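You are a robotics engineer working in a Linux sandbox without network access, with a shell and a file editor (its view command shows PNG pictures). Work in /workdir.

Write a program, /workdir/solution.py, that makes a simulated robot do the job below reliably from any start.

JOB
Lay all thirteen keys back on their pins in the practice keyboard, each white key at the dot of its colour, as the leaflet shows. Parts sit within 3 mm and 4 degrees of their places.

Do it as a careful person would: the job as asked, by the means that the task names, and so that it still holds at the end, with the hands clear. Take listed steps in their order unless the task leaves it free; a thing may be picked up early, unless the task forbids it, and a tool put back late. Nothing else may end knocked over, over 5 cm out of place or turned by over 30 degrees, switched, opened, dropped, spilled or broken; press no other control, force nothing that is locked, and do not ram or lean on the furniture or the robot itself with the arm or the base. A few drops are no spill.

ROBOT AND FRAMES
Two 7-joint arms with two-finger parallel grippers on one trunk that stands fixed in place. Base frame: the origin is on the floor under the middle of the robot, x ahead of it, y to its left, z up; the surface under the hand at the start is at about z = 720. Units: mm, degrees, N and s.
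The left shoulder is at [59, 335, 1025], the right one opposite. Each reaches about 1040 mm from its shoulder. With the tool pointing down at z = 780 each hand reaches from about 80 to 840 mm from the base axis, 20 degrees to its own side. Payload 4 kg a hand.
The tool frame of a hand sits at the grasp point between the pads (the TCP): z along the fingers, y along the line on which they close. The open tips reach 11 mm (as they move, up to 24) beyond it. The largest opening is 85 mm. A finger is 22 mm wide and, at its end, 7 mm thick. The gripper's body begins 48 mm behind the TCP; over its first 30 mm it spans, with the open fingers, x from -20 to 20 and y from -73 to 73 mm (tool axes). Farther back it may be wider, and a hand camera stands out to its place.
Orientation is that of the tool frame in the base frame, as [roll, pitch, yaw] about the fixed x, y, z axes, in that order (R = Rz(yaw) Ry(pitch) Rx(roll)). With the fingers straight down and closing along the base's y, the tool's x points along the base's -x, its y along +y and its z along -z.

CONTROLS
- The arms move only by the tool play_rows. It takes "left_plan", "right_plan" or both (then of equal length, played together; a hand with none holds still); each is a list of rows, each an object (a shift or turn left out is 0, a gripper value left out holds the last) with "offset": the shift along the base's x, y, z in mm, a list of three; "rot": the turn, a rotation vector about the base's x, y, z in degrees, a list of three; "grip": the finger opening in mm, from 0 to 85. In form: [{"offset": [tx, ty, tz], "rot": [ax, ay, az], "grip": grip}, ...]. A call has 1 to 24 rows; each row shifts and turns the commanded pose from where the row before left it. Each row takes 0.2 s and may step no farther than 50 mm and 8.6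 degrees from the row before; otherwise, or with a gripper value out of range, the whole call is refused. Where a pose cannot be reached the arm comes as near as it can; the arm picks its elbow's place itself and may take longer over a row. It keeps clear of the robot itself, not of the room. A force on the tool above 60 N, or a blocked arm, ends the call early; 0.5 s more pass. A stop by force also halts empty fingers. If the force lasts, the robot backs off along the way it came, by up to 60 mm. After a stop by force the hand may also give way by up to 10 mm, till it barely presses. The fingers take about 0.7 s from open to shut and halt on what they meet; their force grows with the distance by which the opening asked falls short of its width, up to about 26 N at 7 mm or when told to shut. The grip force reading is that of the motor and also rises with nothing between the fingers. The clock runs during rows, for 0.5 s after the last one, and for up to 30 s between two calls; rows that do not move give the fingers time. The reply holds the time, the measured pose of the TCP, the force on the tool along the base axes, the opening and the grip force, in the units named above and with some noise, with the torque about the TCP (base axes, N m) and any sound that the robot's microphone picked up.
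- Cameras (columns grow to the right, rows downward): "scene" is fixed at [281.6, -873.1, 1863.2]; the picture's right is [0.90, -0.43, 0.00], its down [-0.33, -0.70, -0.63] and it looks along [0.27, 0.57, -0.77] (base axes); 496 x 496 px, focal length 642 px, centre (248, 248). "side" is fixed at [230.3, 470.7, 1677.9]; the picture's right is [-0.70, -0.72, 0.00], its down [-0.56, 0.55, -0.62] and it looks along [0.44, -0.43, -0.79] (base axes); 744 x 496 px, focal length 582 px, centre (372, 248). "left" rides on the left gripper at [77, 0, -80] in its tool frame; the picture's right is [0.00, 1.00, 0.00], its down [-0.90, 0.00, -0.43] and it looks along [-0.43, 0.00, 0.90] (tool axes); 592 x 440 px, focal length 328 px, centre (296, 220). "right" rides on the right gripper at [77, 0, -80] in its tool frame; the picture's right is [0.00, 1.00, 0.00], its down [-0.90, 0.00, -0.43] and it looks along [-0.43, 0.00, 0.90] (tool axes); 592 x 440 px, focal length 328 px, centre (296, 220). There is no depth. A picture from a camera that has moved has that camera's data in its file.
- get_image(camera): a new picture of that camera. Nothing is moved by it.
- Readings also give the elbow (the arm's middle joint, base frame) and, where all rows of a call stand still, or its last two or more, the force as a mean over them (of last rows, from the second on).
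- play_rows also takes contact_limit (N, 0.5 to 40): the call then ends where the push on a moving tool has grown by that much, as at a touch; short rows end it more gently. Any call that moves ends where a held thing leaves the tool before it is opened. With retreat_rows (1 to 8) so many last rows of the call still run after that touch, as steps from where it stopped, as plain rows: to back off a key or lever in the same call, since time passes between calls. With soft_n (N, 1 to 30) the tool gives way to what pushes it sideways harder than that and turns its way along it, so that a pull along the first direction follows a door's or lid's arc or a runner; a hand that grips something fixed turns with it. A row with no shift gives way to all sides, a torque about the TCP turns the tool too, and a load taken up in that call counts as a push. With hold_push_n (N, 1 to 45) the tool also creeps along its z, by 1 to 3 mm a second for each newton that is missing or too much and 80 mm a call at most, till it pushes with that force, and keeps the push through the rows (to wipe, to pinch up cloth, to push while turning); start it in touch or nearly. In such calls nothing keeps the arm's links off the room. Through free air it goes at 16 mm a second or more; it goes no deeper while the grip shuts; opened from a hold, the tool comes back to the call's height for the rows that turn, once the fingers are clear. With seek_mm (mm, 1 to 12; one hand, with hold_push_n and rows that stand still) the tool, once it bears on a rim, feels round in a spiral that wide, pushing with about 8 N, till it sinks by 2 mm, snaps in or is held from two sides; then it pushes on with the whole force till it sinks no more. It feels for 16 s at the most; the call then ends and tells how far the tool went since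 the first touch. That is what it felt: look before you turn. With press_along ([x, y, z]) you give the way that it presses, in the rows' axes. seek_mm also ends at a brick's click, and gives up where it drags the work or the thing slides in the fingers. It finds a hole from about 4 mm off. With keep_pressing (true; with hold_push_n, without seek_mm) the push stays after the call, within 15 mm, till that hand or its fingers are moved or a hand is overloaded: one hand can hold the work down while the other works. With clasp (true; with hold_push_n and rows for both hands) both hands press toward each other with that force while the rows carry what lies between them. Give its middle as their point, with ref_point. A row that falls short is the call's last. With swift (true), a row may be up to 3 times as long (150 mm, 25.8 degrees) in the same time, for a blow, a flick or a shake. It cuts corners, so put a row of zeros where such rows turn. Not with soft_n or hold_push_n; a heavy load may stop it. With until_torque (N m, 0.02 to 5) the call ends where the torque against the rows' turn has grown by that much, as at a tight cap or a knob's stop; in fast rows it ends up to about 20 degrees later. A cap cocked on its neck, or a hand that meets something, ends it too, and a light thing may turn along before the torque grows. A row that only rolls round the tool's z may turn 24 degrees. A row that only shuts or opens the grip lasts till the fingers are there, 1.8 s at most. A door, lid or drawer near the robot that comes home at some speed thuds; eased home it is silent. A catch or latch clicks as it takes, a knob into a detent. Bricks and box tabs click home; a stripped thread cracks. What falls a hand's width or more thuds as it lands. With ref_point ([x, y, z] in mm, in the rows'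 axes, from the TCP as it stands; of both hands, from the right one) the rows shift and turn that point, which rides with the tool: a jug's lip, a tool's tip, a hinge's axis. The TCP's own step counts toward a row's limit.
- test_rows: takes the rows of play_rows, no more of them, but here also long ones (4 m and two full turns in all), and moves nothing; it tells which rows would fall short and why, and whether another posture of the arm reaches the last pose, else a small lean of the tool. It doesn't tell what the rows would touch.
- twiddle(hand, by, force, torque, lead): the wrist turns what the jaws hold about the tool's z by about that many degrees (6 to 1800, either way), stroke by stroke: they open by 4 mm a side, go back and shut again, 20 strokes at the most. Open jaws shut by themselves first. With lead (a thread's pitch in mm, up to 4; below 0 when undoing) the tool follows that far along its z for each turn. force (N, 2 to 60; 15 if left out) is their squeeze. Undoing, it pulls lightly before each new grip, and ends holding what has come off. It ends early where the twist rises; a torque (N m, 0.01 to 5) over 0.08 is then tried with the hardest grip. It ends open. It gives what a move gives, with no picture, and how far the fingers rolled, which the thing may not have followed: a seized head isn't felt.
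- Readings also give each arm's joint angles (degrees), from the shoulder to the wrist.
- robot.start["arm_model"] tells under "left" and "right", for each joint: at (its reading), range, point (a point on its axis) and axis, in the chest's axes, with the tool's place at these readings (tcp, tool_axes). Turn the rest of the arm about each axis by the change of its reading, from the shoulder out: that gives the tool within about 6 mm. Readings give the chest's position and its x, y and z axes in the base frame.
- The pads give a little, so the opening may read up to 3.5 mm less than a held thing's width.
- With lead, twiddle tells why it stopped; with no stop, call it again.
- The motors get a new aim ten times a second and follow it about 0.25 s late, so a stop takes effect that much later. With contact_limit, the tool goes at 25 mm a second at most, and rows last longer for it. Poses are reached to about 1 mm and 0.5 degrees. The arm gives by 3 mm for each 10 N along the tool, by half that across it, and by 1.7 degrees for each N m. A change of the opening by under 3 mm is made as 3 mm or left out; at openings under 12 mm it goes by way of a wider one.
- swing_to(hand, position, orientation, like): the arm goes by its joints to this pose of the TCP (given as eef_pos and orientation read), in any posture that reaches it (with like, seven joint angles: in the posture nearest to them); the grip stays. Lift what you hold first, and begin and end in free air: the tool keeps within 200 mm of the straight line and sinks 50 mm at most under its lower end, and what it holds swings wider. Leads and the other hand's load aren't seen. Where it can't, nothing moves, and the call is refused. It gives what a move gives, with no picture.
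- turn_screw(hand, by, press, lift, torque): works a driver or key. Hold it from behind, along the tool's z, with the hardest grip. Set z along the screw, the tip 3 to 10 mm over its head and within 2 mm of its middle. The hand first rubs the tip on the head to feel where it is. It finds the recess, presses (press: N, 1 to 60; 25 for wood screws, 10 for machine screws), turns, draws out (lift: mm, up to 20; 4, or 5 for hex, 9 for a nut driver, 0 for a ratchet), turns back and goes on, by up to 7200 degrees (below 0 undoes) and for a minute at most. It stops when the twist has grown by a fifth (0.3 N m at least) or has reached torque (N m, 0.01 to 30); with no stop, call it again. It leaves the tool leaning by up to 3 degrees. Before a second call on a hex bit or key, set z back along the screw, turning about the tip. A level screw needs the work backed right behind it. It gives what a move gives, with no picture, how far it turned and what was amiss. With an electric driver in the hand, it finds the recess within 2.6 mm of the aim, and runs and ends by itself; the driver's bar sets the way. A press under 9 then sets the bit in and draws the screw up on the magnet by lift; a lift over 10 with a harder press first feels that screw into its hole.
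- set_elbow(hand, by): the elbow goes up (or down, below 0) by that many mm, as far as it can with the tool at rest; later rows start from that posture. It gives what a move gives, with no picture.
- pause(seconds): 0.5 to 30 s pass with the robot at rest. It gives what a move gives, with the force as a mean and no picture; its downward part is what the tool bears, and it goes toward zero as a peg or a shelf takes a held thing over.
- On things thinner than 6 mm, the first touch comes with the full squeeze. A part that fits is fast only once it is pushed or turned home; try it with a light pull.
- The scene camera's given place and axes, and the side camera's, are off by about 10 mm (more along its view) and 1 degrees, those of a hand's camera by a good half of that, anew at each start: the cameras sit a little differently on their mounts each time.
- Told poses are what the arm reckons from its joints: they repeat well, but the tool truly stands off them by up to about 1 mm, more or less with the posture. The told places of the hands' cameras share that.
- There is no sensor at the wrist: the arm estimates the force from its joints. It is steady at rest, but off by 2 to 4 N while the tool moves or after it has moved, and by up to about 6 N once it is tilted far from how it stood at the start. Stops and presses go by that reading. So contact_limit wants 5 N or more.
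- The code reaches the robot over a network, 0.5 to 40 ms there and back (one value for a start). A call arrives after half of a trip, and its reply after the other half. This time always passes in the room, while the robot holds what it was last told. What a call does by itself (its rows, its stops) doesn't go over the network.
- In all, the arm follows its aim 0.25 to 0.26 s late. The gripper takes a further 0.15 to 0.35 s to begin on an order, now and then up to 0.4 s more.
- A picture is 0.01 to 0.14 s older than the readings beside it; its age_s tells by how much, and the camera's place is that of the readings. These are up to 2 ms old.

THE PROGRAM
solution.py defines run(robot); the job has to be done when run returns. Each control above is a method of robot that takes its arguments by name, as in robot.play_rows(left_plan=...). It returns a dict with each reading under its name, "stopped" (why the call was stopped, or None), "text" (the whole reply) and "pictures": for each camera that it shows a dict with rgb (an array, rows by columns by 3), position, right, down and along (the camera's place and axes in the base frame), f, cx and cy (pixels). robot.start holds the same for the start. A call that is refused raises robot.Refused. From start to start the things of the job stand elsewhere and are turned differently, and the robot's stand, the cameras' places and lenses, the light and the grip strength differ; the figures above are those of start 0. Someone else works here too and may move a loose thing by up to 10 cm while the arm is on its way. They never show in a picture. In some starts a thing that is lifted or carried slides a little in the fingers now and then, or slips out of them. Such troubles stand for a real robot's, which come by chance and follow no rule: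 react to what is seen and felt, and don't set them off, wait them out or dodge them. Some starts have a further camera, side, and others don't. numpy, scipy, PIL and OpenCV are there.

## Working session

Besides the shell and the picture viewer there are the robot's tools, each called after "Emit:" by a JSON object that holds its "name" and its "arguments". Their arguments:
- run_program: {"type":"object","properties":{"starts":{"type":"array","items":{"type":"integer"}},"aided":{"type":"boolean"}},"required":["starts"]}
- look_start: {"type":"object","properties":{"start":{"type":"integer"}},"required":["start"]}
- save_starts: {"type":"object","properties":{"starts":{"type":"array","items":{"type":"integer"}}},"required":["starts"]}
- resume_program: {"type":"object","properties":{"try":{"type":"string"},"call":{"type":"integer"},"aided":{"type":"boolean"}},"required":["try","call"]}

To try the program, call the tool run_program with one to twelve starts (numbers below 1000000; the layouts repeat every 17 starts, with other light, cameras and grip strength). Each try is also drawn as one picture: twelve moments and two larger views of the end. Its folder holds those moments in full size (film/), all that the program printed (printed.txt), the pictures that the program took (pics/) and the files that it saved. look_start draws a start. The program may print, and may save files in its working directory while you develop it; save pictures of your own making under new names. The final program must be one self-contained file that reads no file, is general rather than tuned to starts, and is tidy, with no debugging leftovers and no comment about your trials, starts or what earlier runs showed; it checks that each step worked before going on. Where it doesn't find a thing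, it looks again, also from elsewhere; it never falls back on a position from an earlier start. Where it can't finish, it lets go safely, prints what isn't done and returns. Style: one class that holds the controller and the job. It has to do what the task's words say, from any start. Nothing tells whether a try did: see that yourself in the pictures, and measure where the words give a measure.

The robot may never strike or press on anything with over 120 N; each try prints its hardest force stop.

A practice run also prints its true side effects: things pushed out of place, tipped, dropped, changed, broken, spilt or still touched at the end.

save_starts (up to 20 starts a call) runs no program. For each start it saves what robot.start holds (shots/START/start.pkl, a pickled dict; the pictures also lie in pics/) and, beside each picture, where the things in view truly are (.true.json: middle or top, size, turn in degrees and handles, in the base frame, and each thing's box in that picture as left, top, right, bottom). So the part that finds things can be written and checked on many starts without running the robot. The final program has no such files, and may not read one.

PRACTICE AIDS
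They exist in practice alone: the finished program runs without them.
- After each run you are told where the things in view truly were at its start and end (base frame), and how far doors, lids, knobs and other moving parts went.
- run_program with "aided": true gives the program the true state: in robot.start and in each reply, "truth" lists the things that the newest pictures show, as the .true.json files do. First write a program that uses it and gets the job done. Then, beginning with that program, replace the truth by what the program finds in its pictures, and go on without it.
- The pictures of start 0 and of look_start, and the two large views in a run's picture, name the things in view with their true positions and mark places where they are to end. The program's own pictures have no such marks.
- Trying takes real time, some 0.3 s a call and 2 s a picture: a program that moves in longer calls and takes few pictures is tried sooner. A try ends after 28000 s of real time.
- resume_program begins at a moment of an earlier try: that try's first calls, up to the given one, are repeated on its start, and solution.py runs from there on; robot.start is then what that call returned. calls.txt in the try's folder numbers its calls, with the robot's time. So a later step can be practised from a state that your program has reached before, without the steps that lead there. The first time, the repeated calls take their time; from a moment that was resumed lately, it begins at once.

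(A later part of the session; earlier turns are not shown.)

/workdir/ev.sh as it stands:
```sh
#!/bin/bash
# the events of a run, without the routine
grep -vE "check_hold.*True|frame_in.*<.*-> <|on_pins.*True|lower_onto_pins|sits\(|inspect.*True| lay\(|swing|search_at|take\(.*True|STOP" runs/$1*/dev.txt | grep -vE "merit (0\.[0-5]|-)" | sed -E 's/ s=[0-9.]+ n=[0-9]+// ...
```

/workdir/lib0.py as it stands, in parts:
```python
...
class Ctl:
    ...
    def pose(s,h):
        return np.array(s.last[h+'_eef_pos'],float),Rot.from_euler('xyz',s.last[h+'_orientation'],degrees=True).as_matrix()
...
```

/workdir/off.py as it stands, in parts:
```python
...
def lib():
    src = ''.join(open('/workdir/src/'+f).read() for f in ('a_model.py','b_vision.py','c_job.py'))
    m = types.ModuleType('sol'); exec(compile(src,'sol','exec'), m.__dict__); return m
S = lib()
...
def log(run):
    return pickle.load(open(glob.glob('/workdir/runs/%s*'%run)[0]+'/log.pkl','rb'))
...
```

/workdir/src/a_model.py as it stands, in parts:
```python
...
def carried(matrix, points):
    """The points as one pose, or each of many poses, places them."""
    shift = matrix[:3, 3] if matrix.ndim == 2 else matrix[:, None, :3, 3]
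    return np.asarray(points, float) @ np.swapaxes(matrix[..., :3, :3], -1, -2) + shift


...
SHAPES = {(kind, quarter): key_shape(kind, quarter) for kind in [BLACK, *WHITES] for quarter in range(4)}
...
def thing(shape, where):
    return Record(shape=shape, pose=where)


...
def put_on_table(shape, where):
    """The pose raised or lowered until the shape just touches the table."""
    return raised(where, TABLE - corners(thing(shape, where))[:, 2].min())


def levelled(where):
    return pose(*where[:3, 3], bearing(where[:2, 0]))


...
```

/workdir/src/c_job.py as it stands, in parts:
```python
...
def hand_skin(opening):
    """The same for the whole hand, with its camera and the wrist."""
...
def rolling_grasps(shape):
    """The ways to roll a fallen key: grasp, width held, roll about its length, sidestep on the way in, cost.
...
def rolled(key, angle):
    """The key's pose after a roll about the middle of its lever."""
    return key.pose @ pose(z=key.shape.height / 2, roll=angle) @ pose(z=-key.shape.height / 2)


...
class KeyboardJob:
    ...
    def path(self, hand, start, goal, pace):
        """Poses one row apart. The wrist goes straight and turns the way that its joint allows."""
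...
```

```bash
cd /workdir && python3 - <<'E'
import sys; sys.path.insert(0,'/workdir')
from off import *
for z, roll in ((720,0),(719.5,0),(719.5,1.5),(720,1.5)):
    key = S.thing(S.SHAPES['black',1], S.pose(752,381,z,173,0,roll))
    out=[]
    for g,w,r,ss,c in S.rolling_grasps(key.shape):
        goal = S.put_on_table(key.shape, S.rolled(S.thing(key.shape,S.levelled(key.pose)), r))
        out.append([round(float(S.carried(p@g, S.hand_skin(w+8))[:,2].min()-720),1) for p in (key.pose, goal)])
    print(z, roll, out)
E
for r in 65 55 58; do echo == $r; ./ev.sh 014_start$r 120 | grep -vE "lay\{|set_down.*True|relay\(|locate_frame.*True|calibrate|take\(.*False w=(24|34)" | head -24; done
```

```text
720 0 [[1.0, 19.0], [1.0, 18.6], [1.0, 19.2], [1.0, 19.8], [1.0, 16.5], [1.0, 15.6]]
719.5 0 [[0.5, 19.0], [0.5, 18.6], [0.5, 19.2], [0.5, 19.8], [0.5, 16.5], [0.5, 15.6]]
719.5 1.5 [[-0.3, 19.0], [-0.3, 18.6], [-0.3, 19.2], [-0.3, 19.8], [0.0, 16.5], [0.1, 15.6]]
720 1.5 [[0.2, 19.0], [0.2, 18.6], [0.2, 19.2], [0.2, 19.8], [0.5, 16.5], [0.6, 15.6]]
== 65
#36 survey() -> None missing []; low C/0(663,288,1) high C/0(719,-358,1) G/0(686,210,1) E/0(647,55,1) black/0(699,-312,-
#181 approach(G/0<699 211 720|-0 -0 0>, plan(left c=21 tip=[48.  0.  9.] 180 -35 0>)) -> False
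#195 INJECT drop of G at <64 180 82|-0 -0 -1> in the frame, seated 7
#230 INJECT drop of black at <42 -50 82|0 0 -0> in the frame, seated 8
#236 inspect([8]) -> False 
   fallen [276, 282, 284]: black/3<725 -167 778|0 4 3> -> black/3<725 -163 775|32 1 2> merit 0.62
#317 survey() -> None missing ['black']; A/0(713,-259,1) high C/0(719,-358,1) black/0(714,-454,-1) B/0(685,146,-1)
#330 INJECT drop of black at <32 -245 82|-0 0 -2> in the frame, seated 8
   fallen [332, 334, 336]: black/1<725 -389 718|-1 -1 -1> -> black/1<724 -389 719|0 -0 -2> merit 0.74
#336 [drag black/1<724 -389 719|0 -0 -2> plan(right c=5 tip=[-26.   0.  12.] 180 0 0>)] 
#342 move(right, <698 -388 749|-179 -0 -1>) -> False at <699 -388 755|-179 -0 -1> F=[0.2, 0.4, 1.4]
#343 stroke(right, <698 -404 755|-179 -0 -1>) -> True <701 -405 755|-179 -1 -1>[1.4, 0.0, 8.3]
#344 move(right, <701 -405 805|-179 -1 -1>) -> False at <698 -403 799|-179 -0 -1> F=[1.1, 0.9, -0.4]
#344 drag(black/1<725 -389 719|0 -0 -1>, plan(right c=5 tip=[-26.   0.  12.] 180 0 0>)) -> True 
   fallen [346, 348, 350]: black/1<727 -403 718|-0 -2 2> -> black/1<727 -402 719|0 -0 2> merit 0.96
#350 [relay black/1<727 -402 719|0 -0 2> plan(right c=10 tip=[37. -0.  5.] 180 -15 0>)] 
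   fallen [366, 368, 370]: black/1<733 -420 718|0 -1 3> -> black/1<733 -419 719|1 -0 3> merit 0.95
#370 [relay black/1<733 -419 719|1 -0 3> plan(right c=10 tip=[25. -0.  4.] 180 -10 0>)] 
   fallen [386, 388, 390]: black/1<733 -420 718|0 -1 2> -> black/1<733 -420 719|-0 -0 2> merit 0.96
#390 [relay black/1<733 -420 719|-0 -0 2> plan(right c=10 tip=[25. -0.  6.] 180 -20 0>)] 
   fallen [406, 408, 410]: black/1<733 -420 718|0 -1 3> -> black/1<732 -420 719|-0 -0 3> merit 0.96
#410 [relay black/1<732 -420 719|-0 -0 3> plan(right c=10 tip=[33. -0.  5.] 180 -15 0>)] 
   fallen [426, 428, 430]: black/1<733 -419 718|0 -1 3> -> black/1<732 -419 719|0 -0 3> merit 0.96
#430 [relay black/1<732 -419 719|0 -0 3> plan(right c=9 tip=[25. -0.  5.] 180 -15 0>)] 
== 55
#27 survey() -> None missing []; high C/0(351,-658,-44) E/0(613,-363,-48) A/0(365,-539,-47) black/0(767,-243,-47) black/
#172 INJECT drop of G at <24 136 81|0 0 0> in the frame, seated 7
#186 INJECT drop of G at <26 48 81|0 -0 0> in the frame, seated 7
#192 inspect([7]) -> False 
#277 survey() -> None missing ['G']; high C/0(351,-659,-44) A/0(365,-539,-47) black/0(268,-731,-45) black/0(364,-604,-49
#308 INJECT drop of A at <-7 -127 82|-0 -0 0> in the frame, seated 8
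#314 [drag A/0<398 -540 720|0 -0 -44> plan(right c=8 tip=[-26.  -4.  18.] 180 0 0>)] 
#320 move(right, <376 -526 755|-180 -0 -44>) -> False at <377 -526 764|-179 0 -44> F=[0.4, 0.1, -1.4]
#321 stroke(right, <366 -537 764|-179 0 -44>) -> True <366 -538 760|-179 0 -44>[-1.2, 0.8, -0.4]
#322 drag(A/0<398 -541 720|0 -0 -44>, plan(right c=8 tip=[-26.  -4.  18.] 180 0 0>)) -> True 
   fallen [324, 326, 328]: A/1<395 -545 722|-1 0 -48> -> A/1<395 -544 722|-0 1 -48> merit 1.00
#332 [roll A/1<395 -544 722|-0 1 -48> plan(right c=8 tip=[  0. -10.  10.] 180 -55 90>)] 
#339 approach(A/1<395 -545 722|-0 1 -48>, plan(right c=8 tip=[  0. -10.  10.] 180 -55 90>)) -> False
#339 take(A/1<395 -545 722|-0 1 -48>, plan(right c=8 tip=[  0. -10.  10.] 180 -55 90>)) -> False w=26
#339 roll(A/1<395 -545 722|-0 1 -48>, plan(right c=8 tip=[  0. -10.  10.] 180 -55 90>)) -> False 
   fallen [341, 343, 345]: A/1<378 -601 721|-1 0 -48> -> A/1<378 -601 722|0 1 -48> merit 1.00
#345 [roll A/1<378 -601 722|0 1 -48> plan(right c=5 tip=[  0. -20.   4.] 180 15 -90>)] 
#355 move(right, <386 -592 762|179 -57 -138>) -> False at <387 -594 774|178 -56 -137> F=[0.2, 0.7, 1.7]
#356 move(right, <387 -594 762|178 -56 -137>) -> False at <387 -594 774|179 -55 -137> F=[0.0, 0.7, 0.8]
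#358 roll(A/1<377 -601 722|0 1 -48>, plan(right c=5 tip=[  0. -20.   4.] 180 15 -90>)) -> False 
#440 None 
#451 inspect(range(0, 13)) -> False 
   fallen [489, 491, 493]: G/0<574 -422 772|-0 -3 -44> -> G/0<565 -428 778|-40 0 -45> merit 0.92
#510 move(right, <366 -660 983|-179 -24 -47>) -> False at <-4 -449 949|-179 -30 178> F=[1.0, -0.5, -3.6]
== 58
#38 survey() -> None missing []; high C/0(664,-239,2) black/0(725,225,3) black/0(734,-198,4) A/0(701,-151,3) low C/0(675
#206 INJECT drop of G at <20 -58 82|0 -0 20> in the frame, seated 7
#213 inspect([7]) -> False 
   fallen [215, 217, 219]: G/3<710 90 748|6 -12 -150> -> G/3<712 87 767|23 -17 -151> merit 0.98
#219 [relay G/3<712 87 767|23 -17 -151> plan(left c=16 tip=[69.  0.  4.] 180 -10 0>)] 
   fallen [243, 245, 247]: G/3<702 161 721|-1 1 -1> -> G/3<702 161 721|0 0 -1> merit 1.00
#247 [roll G/3<702 161 721|0 0 -1> plan(left c=17 tip=[ 0. 10. 10.] 180 -55 -90>)] 
#255 check_hold(left, view255) -> False w=18 F=[0.6, -1.0, 2.0] <2 29 24|180 -55 -89>
#257 take(G/3<701 161 721|0 0 -1>, plan(left c=17 tip=[ 0. 10. 10.] 180 -55 -90>)) -> False w=26
#257 roll(G/3<701 161 721|0 0 -1>, plan(left c=17 tip=[ 0. 10. 10.] 180 -55 -90>)) -> False 
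   fallen [259, 261, 263]: G/3<703 157 721|0 0 -0> -> G/3<703 158 721|0 0 -0> merit 1.00
#263 [roll G/3<703 158 721|0 0 -0> plan(left c=20 tip=[ 0. 10. 10.] 180 -55 -90>)] 
#271 check_hold(left, view271) -> False w=18 F=[1.4, 0.5, 2.6] <3 29 23|180 -54 -89>
#273 take(G/3<702 157 721|0 0 -0>, plan(left c=20 tip=[ 0. 10. 10.] 180 -55 -90>)) -> False w=26
#273 roll(G/3<702 157 721|0 0 -0>, plan(left c=20 tip=[ 0. 10. 10.] 180 -55 -90>)) -> False 
   fallen [275, 277, 279]: G/3<703 153 721|0 0 0> -> G/3<703 153 721|-0 0 0> merit 1.00
#279 [roll G/3<703 153 721|-0 0 0> plan(left c=22 tip=[ 0. 10. 10.] 180 -55 -90>)] 
#287 check_hold(left, view287) -> False w=18 F=[0.5, -0.7, 2.8] <0 29 23|180 -55 -89>
#289 take(G/3<702 153 721|-0 0 0>, plan(left c=22 tip=[ 0. 10. 10.] 180 -55 -90>)) -> False w=26
#289 roll(G/3<702 153 721|-0 0 0>, plan(left c=22 tip=[ 0. 10. 10.] 180 -55 -90>)) -> False 
   fallen [291, 293, 295]: G/3<703 150 721|0 1 1> -> G/3<703 150 721|-0 0 1> merit 1.00
#295 [roll G/3<703 150 721|-0 0 1> plan(left c=33 tip=[ 0. 10. 10.] 180 -55 -90>)] 
#303 check_hold(left, view303) -> False w=18 F=[0.7, -1.1, 2.3] <3 29 23|180 -55 -89>
#305 take(G/3<702 149 721|-0 0 1>, plan(left c=33 tip=[ 0. 10. 10.] 180 -55 -90>)) -> False w=26
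```

```bash
cd /workdir && awk '/^#345 /,/^#440 /' runs/014_start55/dev.txt | grep -vE "merit (0\.[0-5]|-)" | sed -E 's/\.[0-9]([ |>])/\1/g' | cut -c1-215 | head -14; python3 - <<'E'
import sys; sys.path.insert(0,'/workdir')
from off import *
L = log('014_start55')
for n in range(351, 359):
    name, kw, out = L[n-1]; h='right'
    if name == 'play_rows':
        pl = kw[h+'_plan']; print(n, len(pl), out[h+'_eef_pos'], out[h+'_orientation'], out[h+'_ft_force'], out[h+'_gripper_width'], (out['stopped'] or '')[:60])
E
echo == 53; ./ev.sh 014_start53 110 | grep -vE "lay\{|set_down.*True|relay\(|locate_frame.*True|calibrate|approach" | awk 'NR>3' | cut -c1-110 | awk '{k=$2" "$3; if (k!=p) print; p=k}' | grep -v fallen | head -30
```

```text
#345 t611 search_at([ 382.54 -537.65  720.  ]) -> None missing ['G']; high C/0(351,-659,-44) black/0(268,-731,-45) B/0(650,-258,-47) A/1(365,-594,-48)
#345 t611 next_action() -> [roll A/1<378 -601 722|0 1 -48> s=1.00 n=93 plan(right c=5 tip=[  0. -20.   4.] 180 15 -90>)] 
#353 t625 check_hold(right, view353) -> True s=0.95 n=17 w=18 F=[-1.9, -2.1, -3.6] <-0 -25 26|180 15 -90>
#353 t625 take(A/1<377 -601 722|0 1 -48> s=1.00 n=93, plan(right c=5 tip=[  0. -20.   4.] 180 15 -90>)) -> True s=0.95 n=17 w=18 q=[-49.3, 43.3, 8.9, 111.6, -38.9, 35.0, -48.0]
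   STOP #355 stopped in row 3 (right hand): the force on the tool changed by as much as was asked; the 
#355 t630 move(right, <386 -592 762|179 -57 -138>) -> False at <387 -594 774|178 -56 -137> q=[19.2, 74.8, 54.2, 89.6, -5.7, 63.4, -114.2] F=[0.2, 0.7, 1.7]
   STOP #356 stopped in row 3 (right hand): the force on the tool changed by as much as was asked; the 
#356 t631 move(right, <387 -594 762|178 -56 -137>) -> False at <387 -594 774|179 -55 -137> q=[19.3, 74.7, 54.2, 90.0, -5.9, 62.7, -114.3] F=[0.0, 0.7, 0.8]
#358 t634 roll(A/1<377 -601 722|0 1 -48> s=1.00 n=93, plan(right c=5 tip=[  0. -20.   4.] 180 15 -90>)) -> False 
#364 t652 search_at([ 370.02 -591.94  720.  ]) -> None missing ['G']; high C/0(351,-659,-44) A/0(373,-587,-48) black/0(268,-731,-45) B/0(650,-258,-47)
#364 t652 next_action() -> [lay{'place': 9} A/0<380 -598 720|-0 0 -47> s=1.00 n=123 plan(right c=19 tip=[48.  0.  6.] 180 -15 0>)] 
#372 t664 check_hold(right, view372) -> True s=0.99 n=60 w=11 F=[-1.1, 0.7, -4.4] <42 0 28|180 -15 -0>
#372 t664 take(A/0<380 -599 720|0 -0 -47> s=1.00 n=123, plan(right c=19 tip=[48.  0.  6.] 180 -15 0>)) -> True s=0.99 n=60 w=11 q=[-33.8, 40.8, 7.6, 120.0, -29.7, 4.9, 20.1]
#374 t666 check_hold(right, view374) -> True s=0.94 n=62 w=11 F=[-0.9, -0.2, -4.2] <42 0 28|180 -15 -0>
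351 9 [359.0, -619.1, 748.7] [179.0, 15.4, -138.4] [0.3, 0.7, -4.8] 25.8 
352 3 [358.8, -619.1, 748.9] [179.0, 15.3, -138.1] [-1.9, -2.1, -3.6] 18.0 
354 17 [386.8, -593.5, 775.4] [177.9, -56.3, -136.3] [1.9, 0.6, -1.1] 18.0 
355 5 [387.0, -594.3, 774.7] [178.9, -56.1, -137.0] [0.2, 0.7, 1.7] 18.0 stopped in row 3 (right hand): the force on the tool changed
356 5 [387.2, -594.4, 774.0] [179.5, -55.7, -137.4] [0.0, 0.7, 0.8] 18.0 stopped in row 3 (right hand): the force on the tool changed
357 3 [386.6, -593.8, 775.2] [179.3, -56.3, -137.6] [0.4, 0.5, 4.4] 26.5 
358 6 [386.4, -593.6, 824.0] [179.3, -57.0, -137.4] [1.3, 0.8, -1.7] 26.5 
== 53
#170 INJECT drop of black at <46 3 82|0 -0 -0> in the frame, seated 6
#176 inspect([6]) -> False 
#194 [relay black/0<547 525 773|-1 16 41> plan(left c=2 tip=[43.  0.  6.] 180 -15 0>)] 
#244 INJECT drop of G at <7 75 82|-0 0 1> in the frame, seated 7
#250 inspect([7]) -> False 
#256 [roll G/1<384 645 723|-1 1 32> plan(left c=2 tip=[  0. -20.   4.] 180 15 -90>)] 
#268 roll(G/1<384 645 723|-1 1 32>, plan(left c=2 tip=[  0. -20.   4.] 180 15 -90>)) -> True 
#328 [drag black/3<316 725 720|-0 -0 42> plan(left c=6 tip=[-26.   4.  12.] 180 0 0>)] 
#334 move(left, <294 710 749|180 -0 42>) -> False at <294 710 755|180 -0 42> F=[0.8, -1.7, 2.4]
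#335 stroke(left, <284 722 755|180 -0 42>) -> True <284 722 755|179 -0 42>[1.9, -2.5, 7.7]
#336 drag(black/3<316 725 720|-0 -0 42>, plan(left c=6 tip=[-26.   4.  12.] 180 0 0>)) -> True 
#342 [relay black/3<306 737 720|-1 -0 45> plan(left c=11 tip=[53.  0.  5.] 180 -15 0>)] 
#362 [relay black/3<282 751 719|-0 -0 42> plan(left c=9 tip=[25.  0.  5.] 180 -15 0>)] 
#382 [relay black/3<284 751 719|-0 -0 42> plan(left c=9 tip=[25.  0.  5.] 180 -15 0>)] 
#402 [relay black/3<284 751 719|-0 -0 42> plan(left c=9 tip=[25.  0.  5.] 180 -15 0>)] 
#422 [relay black/3<284 751 719|-1 -0 41> plan(left c=9 tip=[25.  0.  5.] 180 -15 0>)] 
#442 [relay black/3<283 751 720|-0 -0 42> plan(left c=9 tip=[25.  0.  5.] 180 -15 0>)] 
#462 [relay black/3<283 752 719|-0 -0 42> plan(left c=9 tip=[25.  0.  5.] 180 -15 0>)] 
#482 [relay black/3<284 751 720|-1 -0 42> plan(left c=9 tip=[25.  0.  5.] 180 -15 0>)] 
#502 [relay black/3<283 751 720|-0 -0 42> plan(left c=9 tip=[25.  0.  5.] 180 -15 0>)] 
#522 [relay black/3<284 751 719|-0 -0 42> plan(left c=9 tip=[25.  0.  5.] 180 -15 0>)] 
#542 [relay black/3<283 751 719|-0 -0 42> plan(left c=9 tip=[25.  0.  5.] 180 -15 0>)] 
#562 [relay black/3<283 751 720|-0 -0 41> plan(left c=9 tip=[25.  0.  5.] 180 -15 0>)] 
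#582 [relay black/3<284 751 720|-1 -0 42> plan(left c=9 tip=[25.  0.  5.] 180 -15 0>)] 
#602 [relay black/3<283 751 719|-0 -0 41> plan(left c=9 tip=[25.  0.  5.] 180 -15 0>)] 
#625 [relay black/3<283 751 719|0 -0 42> plan(left c=9 tip=[25.  0.  5.] 180 -15 0>)] 
#645 [relay black/3<284 751 720|-0 -0 42> plan(left c=9 tip=[25.  0.  5.] 180 -15 0>)] 
#665 [relay black/3<284 752 719|-0 -0 42> plan(left c=9 tip=[25.  0.  5.] 180 -15 0>)] 
#685 [relay black/3<283 751 719|-0 -0 42> plan(left c=9 tip=[25.  0.  5.] 180 -15 0>)] 
#705 [relay black/3<283 752 719|-0 -0 42> plan(left c=9 tip=[25.  0.  5.] 180 -15 0>)] 
```

```bash
cd /workdir && ls && wc -l src/* && cat build.sh && cat src/a_model.py
```

```text
ba.py
build.sh
ev.sh
lay17.py
lib0.py
meas.py
mont.py
o2.py
off.py
orth.py
pics
runs
shots
solution.py
src
src_v1
src_v2
src_v3
start0
summ.py
t1.py
t2.py
tmp
tv1.py
  314 src/a_model.py
  317 src/b_vision.py
  921 src/c_job.py
   78 src/dev.py
    0 src/extra.txt
 1630 total
#!/bin/bash
cd /workdir
cat src/a_model.py src/b_vision.py src/c_job.py > solution.py
if [ "$1" = dev ]; then echo "EXTRA = '$(cat src/extra.txt)'.split()" >> solution.py; cat src/dev.py >> solution.py; fi
if [ -n "$2" ]; then cat "$2" >> solution.py; fi
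python3 -c "import runpy,time;t=time.time();runpy.run_path('solution.py');print('loads in %.1fs'%(time.time()-t))"
"""Lays the thirteen keys on their pins in the practice keyboard, in the leaflet's order.

Poses are 4 x 4 matrices; units are mm and degrees. The frame's own axes have their origin on the
table under its middle, x towards the back rail and y to the left. A key's own axes have their
origin at the lower mouth of its balance hole, x towards its tail and z up.
"""
from functools import cache, partial
from itertools import product
from types import SimpleNamespace as Record

import cv2
import numpy as np
from scipy import ndimage, optimize, spatial
from scipy.spatial.transform import Rotation

# ---------------------------------------------------------------- the keyboard

NOTES = ["low C", "C#", "D", "D#", "E", "F", "F#", "G", "G#", "A", "A#", "B", "high C"]
BLACK = "black"
KINDS = [BLACK if "#" in note else note for note in NOTES]
WHITES = [kind for kind in KINDS if kind != BLACK]
DOT_COLOURS = [(215, 30, 35), (240, 140, 40), (235, 220, 60), (60, 175, 70),
               (100, 205, 230), (40, 65, 190), (150, 65, 190), (215, 30, 35)]
DOT_Y = [82.25 - 23.5 * i for i in range(8)]
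PIN_Y = ([94 - 14.1 * (i + 0.5) for i in range(5)]
         + [23.5 - 94 / 7 * (i + 0.5) for i in range(7)] + [-82.25])
PIN_X = [46.5 if kind == BLACK else 25.5 for kind in KINDS]
GUIDE_X = 122.5                      # the row of guide pins on the back rail
RAIL_TOP, SEAT_TOP, GUIDE_TOP, PIN_TOP = 25.0, 26.0, 56.0, 60.0
LEVER_TOP, IVORY_TOP, BUTTON_TOP, EBONY_TOP = 18.0, 20.0, 28.0, 31.0

# Colour differences (inside less outside) by which edges are told.
LIGHT, DARK, ANY = (1, 1, 1), (-1, -1, -1), (0, 0, 0)
IVORY, REDDER, GREENER = (-0.2, 0.2, 1), (0.55, -0.85, 0.1), (-1, 1, 0)

# ---------------------------------------------------------------- the robot

HANDS = ("left", "right")
TABLE = 720.0
FINGER_TIP = 23.5                    # beyond the TCP, with the jaws nearly shut
FINGER_HALF = 11.0


def pose(x=0.0, y=0.0, z=0.0, yaw=0.0, pitch=0.0, roll=0.0):
    matrix = np.eye(4)
    matrix[:3, :3] = Rotation.from_euler("xyz", [roll, pitch, yaw], degrees=True).as_matrix()
    matrix[:3, 3] = x, y, z
    return matrix


def nudged(matrix, steps):
    """The pose shifted by step[:3] and turned by the rotation vector step[3:], in its own axes.

    Many steps give many poses.
    """
    steps = np.asarray(steps, float)
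    change = np.tile(np.eye(4), (*steps.shape[:-1], 1, 1))
    change[..., :3, :3] = Rotation.from_rotvec(steps[..., 3:], degrees=True).as_matrix()
    change[..., :3, 3] = steps[..., :3]
    return matrix @ change


def step_between(first, second):
    """The step that nudges the first pose to the second."""
    change = inverse(first) @ second
    return np.r_[change[:3, 3], Rotation.from_matrix(change[:3, :3]).as_rotvec(degrees=True)]


def inverse(matrix):
    return np.linalg.inv(matrix)


def carried(matrix, points):
    """The points as one pose, or each of many poses, places them."""
    shift = matrix[:3, 3] if matrix.ndim == 2 else matrix[:, None, :3, 3]
    return np.asarray(points, float) @ np.swapaxes(matrix[..., :3, :3], -1, -2) + shift


def at_height(matrix, z):
    matrix = matrix.copy()
    matrix[2, 3] = z
    return matrix


def raised(matrix, by):
    return at_height(matrix, matrix[2, 3] + by)


def bearing(vector):
    return np.degrees(np.arctan2(vector[1], vector[0]))


def wrapped(angle):
    return (angle + 180) % 360 - 180


def unit(vectors):
    vectors = np.asarray(vectors, float)
    return vectors / (np.linalg.norm(vectors, axis=-1, keepdims=True) + 1e-9)


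def lattice(*axes):
    return np.stack(np.meshgrid(*axes, indexing="ij"), -1).reshape(-1, len(axes)).astype(float)


def span(half, step):
    count = int(round(half / step))
    return np.arange(-count, count + 1) * step


# ---------------------------------------------------------------- shapes
# A shape has boxes (which hide things and stand in the way) and samples of its edges. A sample
# is a point, the way into the face it bounds, the colour difference across it, and whether it
# counts only where the edge is an outline against what lies behind.

def box(x0, x1, y0, y1, z0, z1):
    return np.array([[x0, y0, z0], [x1, y1, z1]], float)


def rectangle(x0, x1, y0, y1, z, contrast, sides="fblr", gap=6.0, outline=False):
    """Samples on the front, back, left and right edges of a level rectangle."""
    edges = {"f": ((x0, y0), (x0, y1), (1, 0)), "b": ((x1, y0), (x1, y1), (-1, 0)),
             "l": ((x0, y1), (x1, y1), (0, -1)), "r": ((x0, y0), (x1, y0), (0, 1))}
    samples = []
    for side in sides:
        start, end, inward = np.array(edges[side], float)
        count = max(3, int(np.linalg.norm(end - start) / gap))
        for share in np.arange(1, count + 1) / (count + 1):
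            samples.append([*(start + share * (end - start)), z, *inward, 0, *unit(contrast), outline])
    return samples


def circle(x, y, z, radius, contrast, count=8):
    angles = np.arange(count) * 2 * np.pi / count
    return [[x + radius * c, y + radius * s, z, -c, -s, 0, *unit(contrast), False]
            for c, s in zip(np.cos(angles), np.sin(angles))]


def slot(x, y, z, half=2.4):
    return rectangle(x - 2.1 - half, x + 2.1 + half, y - half, y + half, z, DARK, gap=1.8)


def box_tops(boxes, gap):
    """Points on the tops of the boxes, at most gap apart."""
    return np.vstack([lattice(*(np.linspace(low[i], high[i], int((high[i] - low[i]) / gap) + 2) for i in (0, 1)),
                              [high[2]]) for low, high in boxes])


def make_shape(boxes, samples, **more):
    samples = np.array(samples, float).reshape(-1, 10)
    return Record(boxes=np.array(boxes), footprint=box_tops(boxes, 8) * (1, 1, 0), tops=box_tops(boxes, 1.5),
                  points=samples[:, :3], inward=samples[:, 3:6], contrast=samples[:, 6:9],
                  outline=samples[:, 9] > 0, **more)


def some_edges(shape, which):
    """The same shape with only some of its edge samples."""
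    chosen = {name: vars(shape)[name][which] for name in ("points", "inward", "contrast", "outline")}
    return Record(**{**vars(shape), **chosen})


def key_shape(kind, quarter):
    """A key that has rolled so many quarter turns, with its lever centred on y = 0 and resting on z = 0.

    Its mark is the dark spot near its tail, its grips are the parts with parallel sides, and wood and
    finish are points on its bare lever and on its ebony or ivory.
    """
    place, black = KINDS.index(kind), kind == BLACK
    guide = GUIDE_X - PIN_X[place]
    tail = guide + 14
    half = 6.0 if black else 11.15 if kind == "high C" else 6.45 if place < 5 else 6.1
    head_y = 0.0 if black else DOT_Y[WHITES.index(kind)] - PIN_Y[place]
    width, height = (LEVER_TOP, 2 * half) if quarter % 2 else (2 * half, LEVER_TOP)
    roll = pose(z=height / 2, roll=90 * quarter) @ pose(z=-LEVER_TOP / 2)

    def part(*bounds):
        return np.sort(carried(roll, box(*bounds)), axis=0)

    def face(bounds, contrast, sides, outline=False):
        (x0, y0, _), (x1, y1, z) = bounds
        return rectangle(x0, x1, y0, y1, z, contrast, sides, outline=outline)

    def patch(bounds):
        (x0, y0, _), (x1, y1, z) = bounds
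        return lattice(np.arange(x0 + 6, x1 - 4, 6), (y0 + y1) / 2 + np.array([-1.5, 1.5]), [z])

    button = part(-9, 9, -5.5, 5.5, LEVER_TOP, BUTTON_TOP)
    samples = face(part(12, tail, -half, half, 0, LEVER_TOP), LIGHT, "blr")
    if black:
        front, neck, contrast = -110.0, -32.0, DARK
        finish = part(-104, neck, -4.6, 4.6, LEVER_TOP, EBONY_TOP)
        head = part(front, neck, -half, half, 0, EBONY_TOP if quarter % 2 else LEVER_TOP)
    else:
        front, neck, contrast = -139.0, -91.0, IVORY
        finish = part(neck, -11, -half, half, LEVER_TOP, IVORY_TOP)
        head = part(front, neck, head_y - 11.15, head_y + 11.15, 0, IVORY_TOP)
    if quarter == 0:
        mark = (guide, 0, height)
        samples += slot(0, 0, BUTTON_TOP) + slot(*mark) + face(finish, contrast, "fblr" if black else "blr", black)
        if not black:
            samples += face(head, IVORY, "flr", True)
            samples += circle(-119, head_y, IVORY_TOP, 7.6, np.subtract(DOT_COLOURS[WHITES.index(kind)], 235))
    else:
        samples += face(head, contrast, "flr", True) + face(head, contrast, "b", head[1, 2] > height + 2)
        samples += face(part(neck, -12, -half, half, 0, LEVER_TOP if quarter == 2 or black else IVORY_TOP), LIGHT, "lr")
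        if quarter == 2:
            mark = (guide, 0, height)
            samples += slot(0, 0, height, 3.6) + slot(*mark, 3.6)
        else:
            mark = (tail - 33, 0, height)
            samples += circle(*mark, 5.2, DARK, 12) + face(button, LIGHT, "fb" + "r-l"[quarter - 1])
    lever = part(neck, tail, -half, half, 0, LEVER_TOP)
    grips = [lever, head]
    if quarter % 2:
        grips = [part(10, tail, -half, half, 0, LEVER_TOP), head, part(neck, -11, -half, half, 0, IVORY_TOP)]
    return make_shape([lever, head, finish, button], samples, grips=grips,
                      kind=kind, quarter=quarter, width=width, height=height, front=front, tail=tail,
                      guide=guide, head_y=head_y, mark=np.array(mark),
                      wood=patch(part(10, tail - 40, -half, half, 0, LEVER_TOP)),
                      finish=patch(head if quarter else finish))


SHAPES = {(kind, quarter): key_shape(kind, quarter) for kind in [BLACK, *WHITES] for quarter in range(4)}
KEYS = {kind: SHAPES[kind, 0] for kind in KINDS}


def seat(place):
    """A key's pose on its pins, in the frame's axes."""
    return pose(PIN_X[place], PIN_Y[place], SEAT_TOP)


@cache
def frame_shape(seated):
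    """The frame with the keys of the given places on their pins."""
    boxes = [box(-144, 144, 96, 110, 0, 29.4), box(-144, 144, -110, -96, 0, 29.4),
             box(-144, -117, -96, 96, 0, 24), box(-107, -44, -96, 96, 0, 17),
             box(19, 54, -96, 96, 0, RAIL_TOP), box(109, 135.5, -96, 96, 0, RAIL_TOP)]
    samples = rectangle(19, 54, -94, 94, RAIL_TOP, REDDER, "fb")
    samples += rectangle(109, 135.5, -94, 94, RAIL_TOP, REDDER, "f")
    samples += rectangle(-107, -43.8, -94, 94, 17, GREENER, "b")
    samples += rectangle(-144, 144, 96, 109.8, 29.4, REDDER, "fbl", outline=True)
    samples += rectangle(-144, 144, -109.8, -96, 29.4, REDDER, "fbr", outline=True)
    for y, colour in zip(DOT_Y, DOT_COLOURS):
        samples += circle(-130, y, 24.3, 7.9, np.subtract(colour, (150, 90, 55)), 12)
    for place, (x, y) in enumerate(zip(PIN_X, PIN_Y)):
        if place in seated:
            boxes += list(KEYS[KINDS[place]].boxes + (x, y, SEAT_TOP))
            samples += slot(x, y, SEAT_TOP + BUTTON_TOP) + slot(GUIDE_X, y, SEAT_TOP + LEVER_TOP)
        for pin_x, top in ((x, PIN_TOP), (GUIDE_X, GUIDE_TOP)):
            boxes.append(box(pin_x - 1.8, pin_x + 1.8, y - 1.8, y + 1.8, RAIL_TOP, top))
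            if place not in seated:
                samples += circle(pin_x, y, top + 0.3, 1.0, IVORY, 4)
    return make_shape(boxes, samples)


def gripper_shape(opening, margin):
    """What of the gripper its own camera sees, in the tool's axes."""
    tip, inner = FINGER_TIP - 13 * (opening / 85) ** 3 + margin, opening / 2 - margin / 3
    side = np.array([box(-11 - margin, 11 + margin, inner, inner + 8 + margin, tip - 40, tip),
                     box(-11 - margin, 11 + margin, inner + 7, inner + 20 + margin, tip - 40, tip - 5),
                     box(-15 - margin, 15 + margin, inner, 78, -80, tip - 40)])
    return make_shape([*side, *np.sort(side * (1, -1, 1), axis=1)], [])


def thing(shape, where):
    return Record(shape=shape, pose=where)


def held_shape(shape, pinch):
    """A key in the fingers, with its origin where they pinch it.

    Anything may show behind it and through its slots, so any colour step counts as an edge.
    """
    (x0, y0, z0), (x1, y1, z1) = shape.boxes[-1]
    samples = np.vstack([np.c_[shape.points, shape.inward, np.zeros((len(shape.points), 4))],
                         rectangle(x0, x1, y0, y1, z1, ANY, gap=2.5), rectangle(x0, x1, y0, y1, z0, ANY, "fb", 2.5)])
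    samples[:, :3] -= pinch
    return make_shape(shape.boxes - pinch, samples)


def middle(item):
    return carried(item.pose, (item.shape.boxes[:, 0].min(0) + item.shape.boxes[:, 1].max(0)) / 2)


def spine(key):
    return carried(key.pose, lattice(np.arange(key.shape.front, key.shape.tail, 5), [0], [key.shape.height / 2]))


def corners(item):
    return carried(item.pose, np.vstack([lattice(*bounds.T) for bounds in item.shape.boxes]))


def gap_between(first, second):
    """About how far apart two things are as seen from above."""
    return spatial.distance.cdist(*(carried(item.pose, item.shape.footprint)[:, :2] for item in (first, second))).min()


def put_on_table(shape, where):
    """The pose raised or lowered until the shape just touches the table."""
    return raised(where, TABLE - corners(thing(shape, where))[:, 2].min())


def levelled(where):
    return pose(*where[:3, 3], bearing(where[:2, 0]))


def underside_top(key):
    return carried(key.pose, key.shape.footprint)[:, 2].max()


def lies_flat(key):
    """Whether the key lies on the bare table, as against leaning or lying on something."""
    pitch, roll = np.degrees(np.abs(key.pose[2, :2]))
    return pitch < (3.5, 3.5, 7, 3.5)[key.shape.quarter] and roll < 8 and corners(key)[:, 2].min() < TABLE + 4
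```

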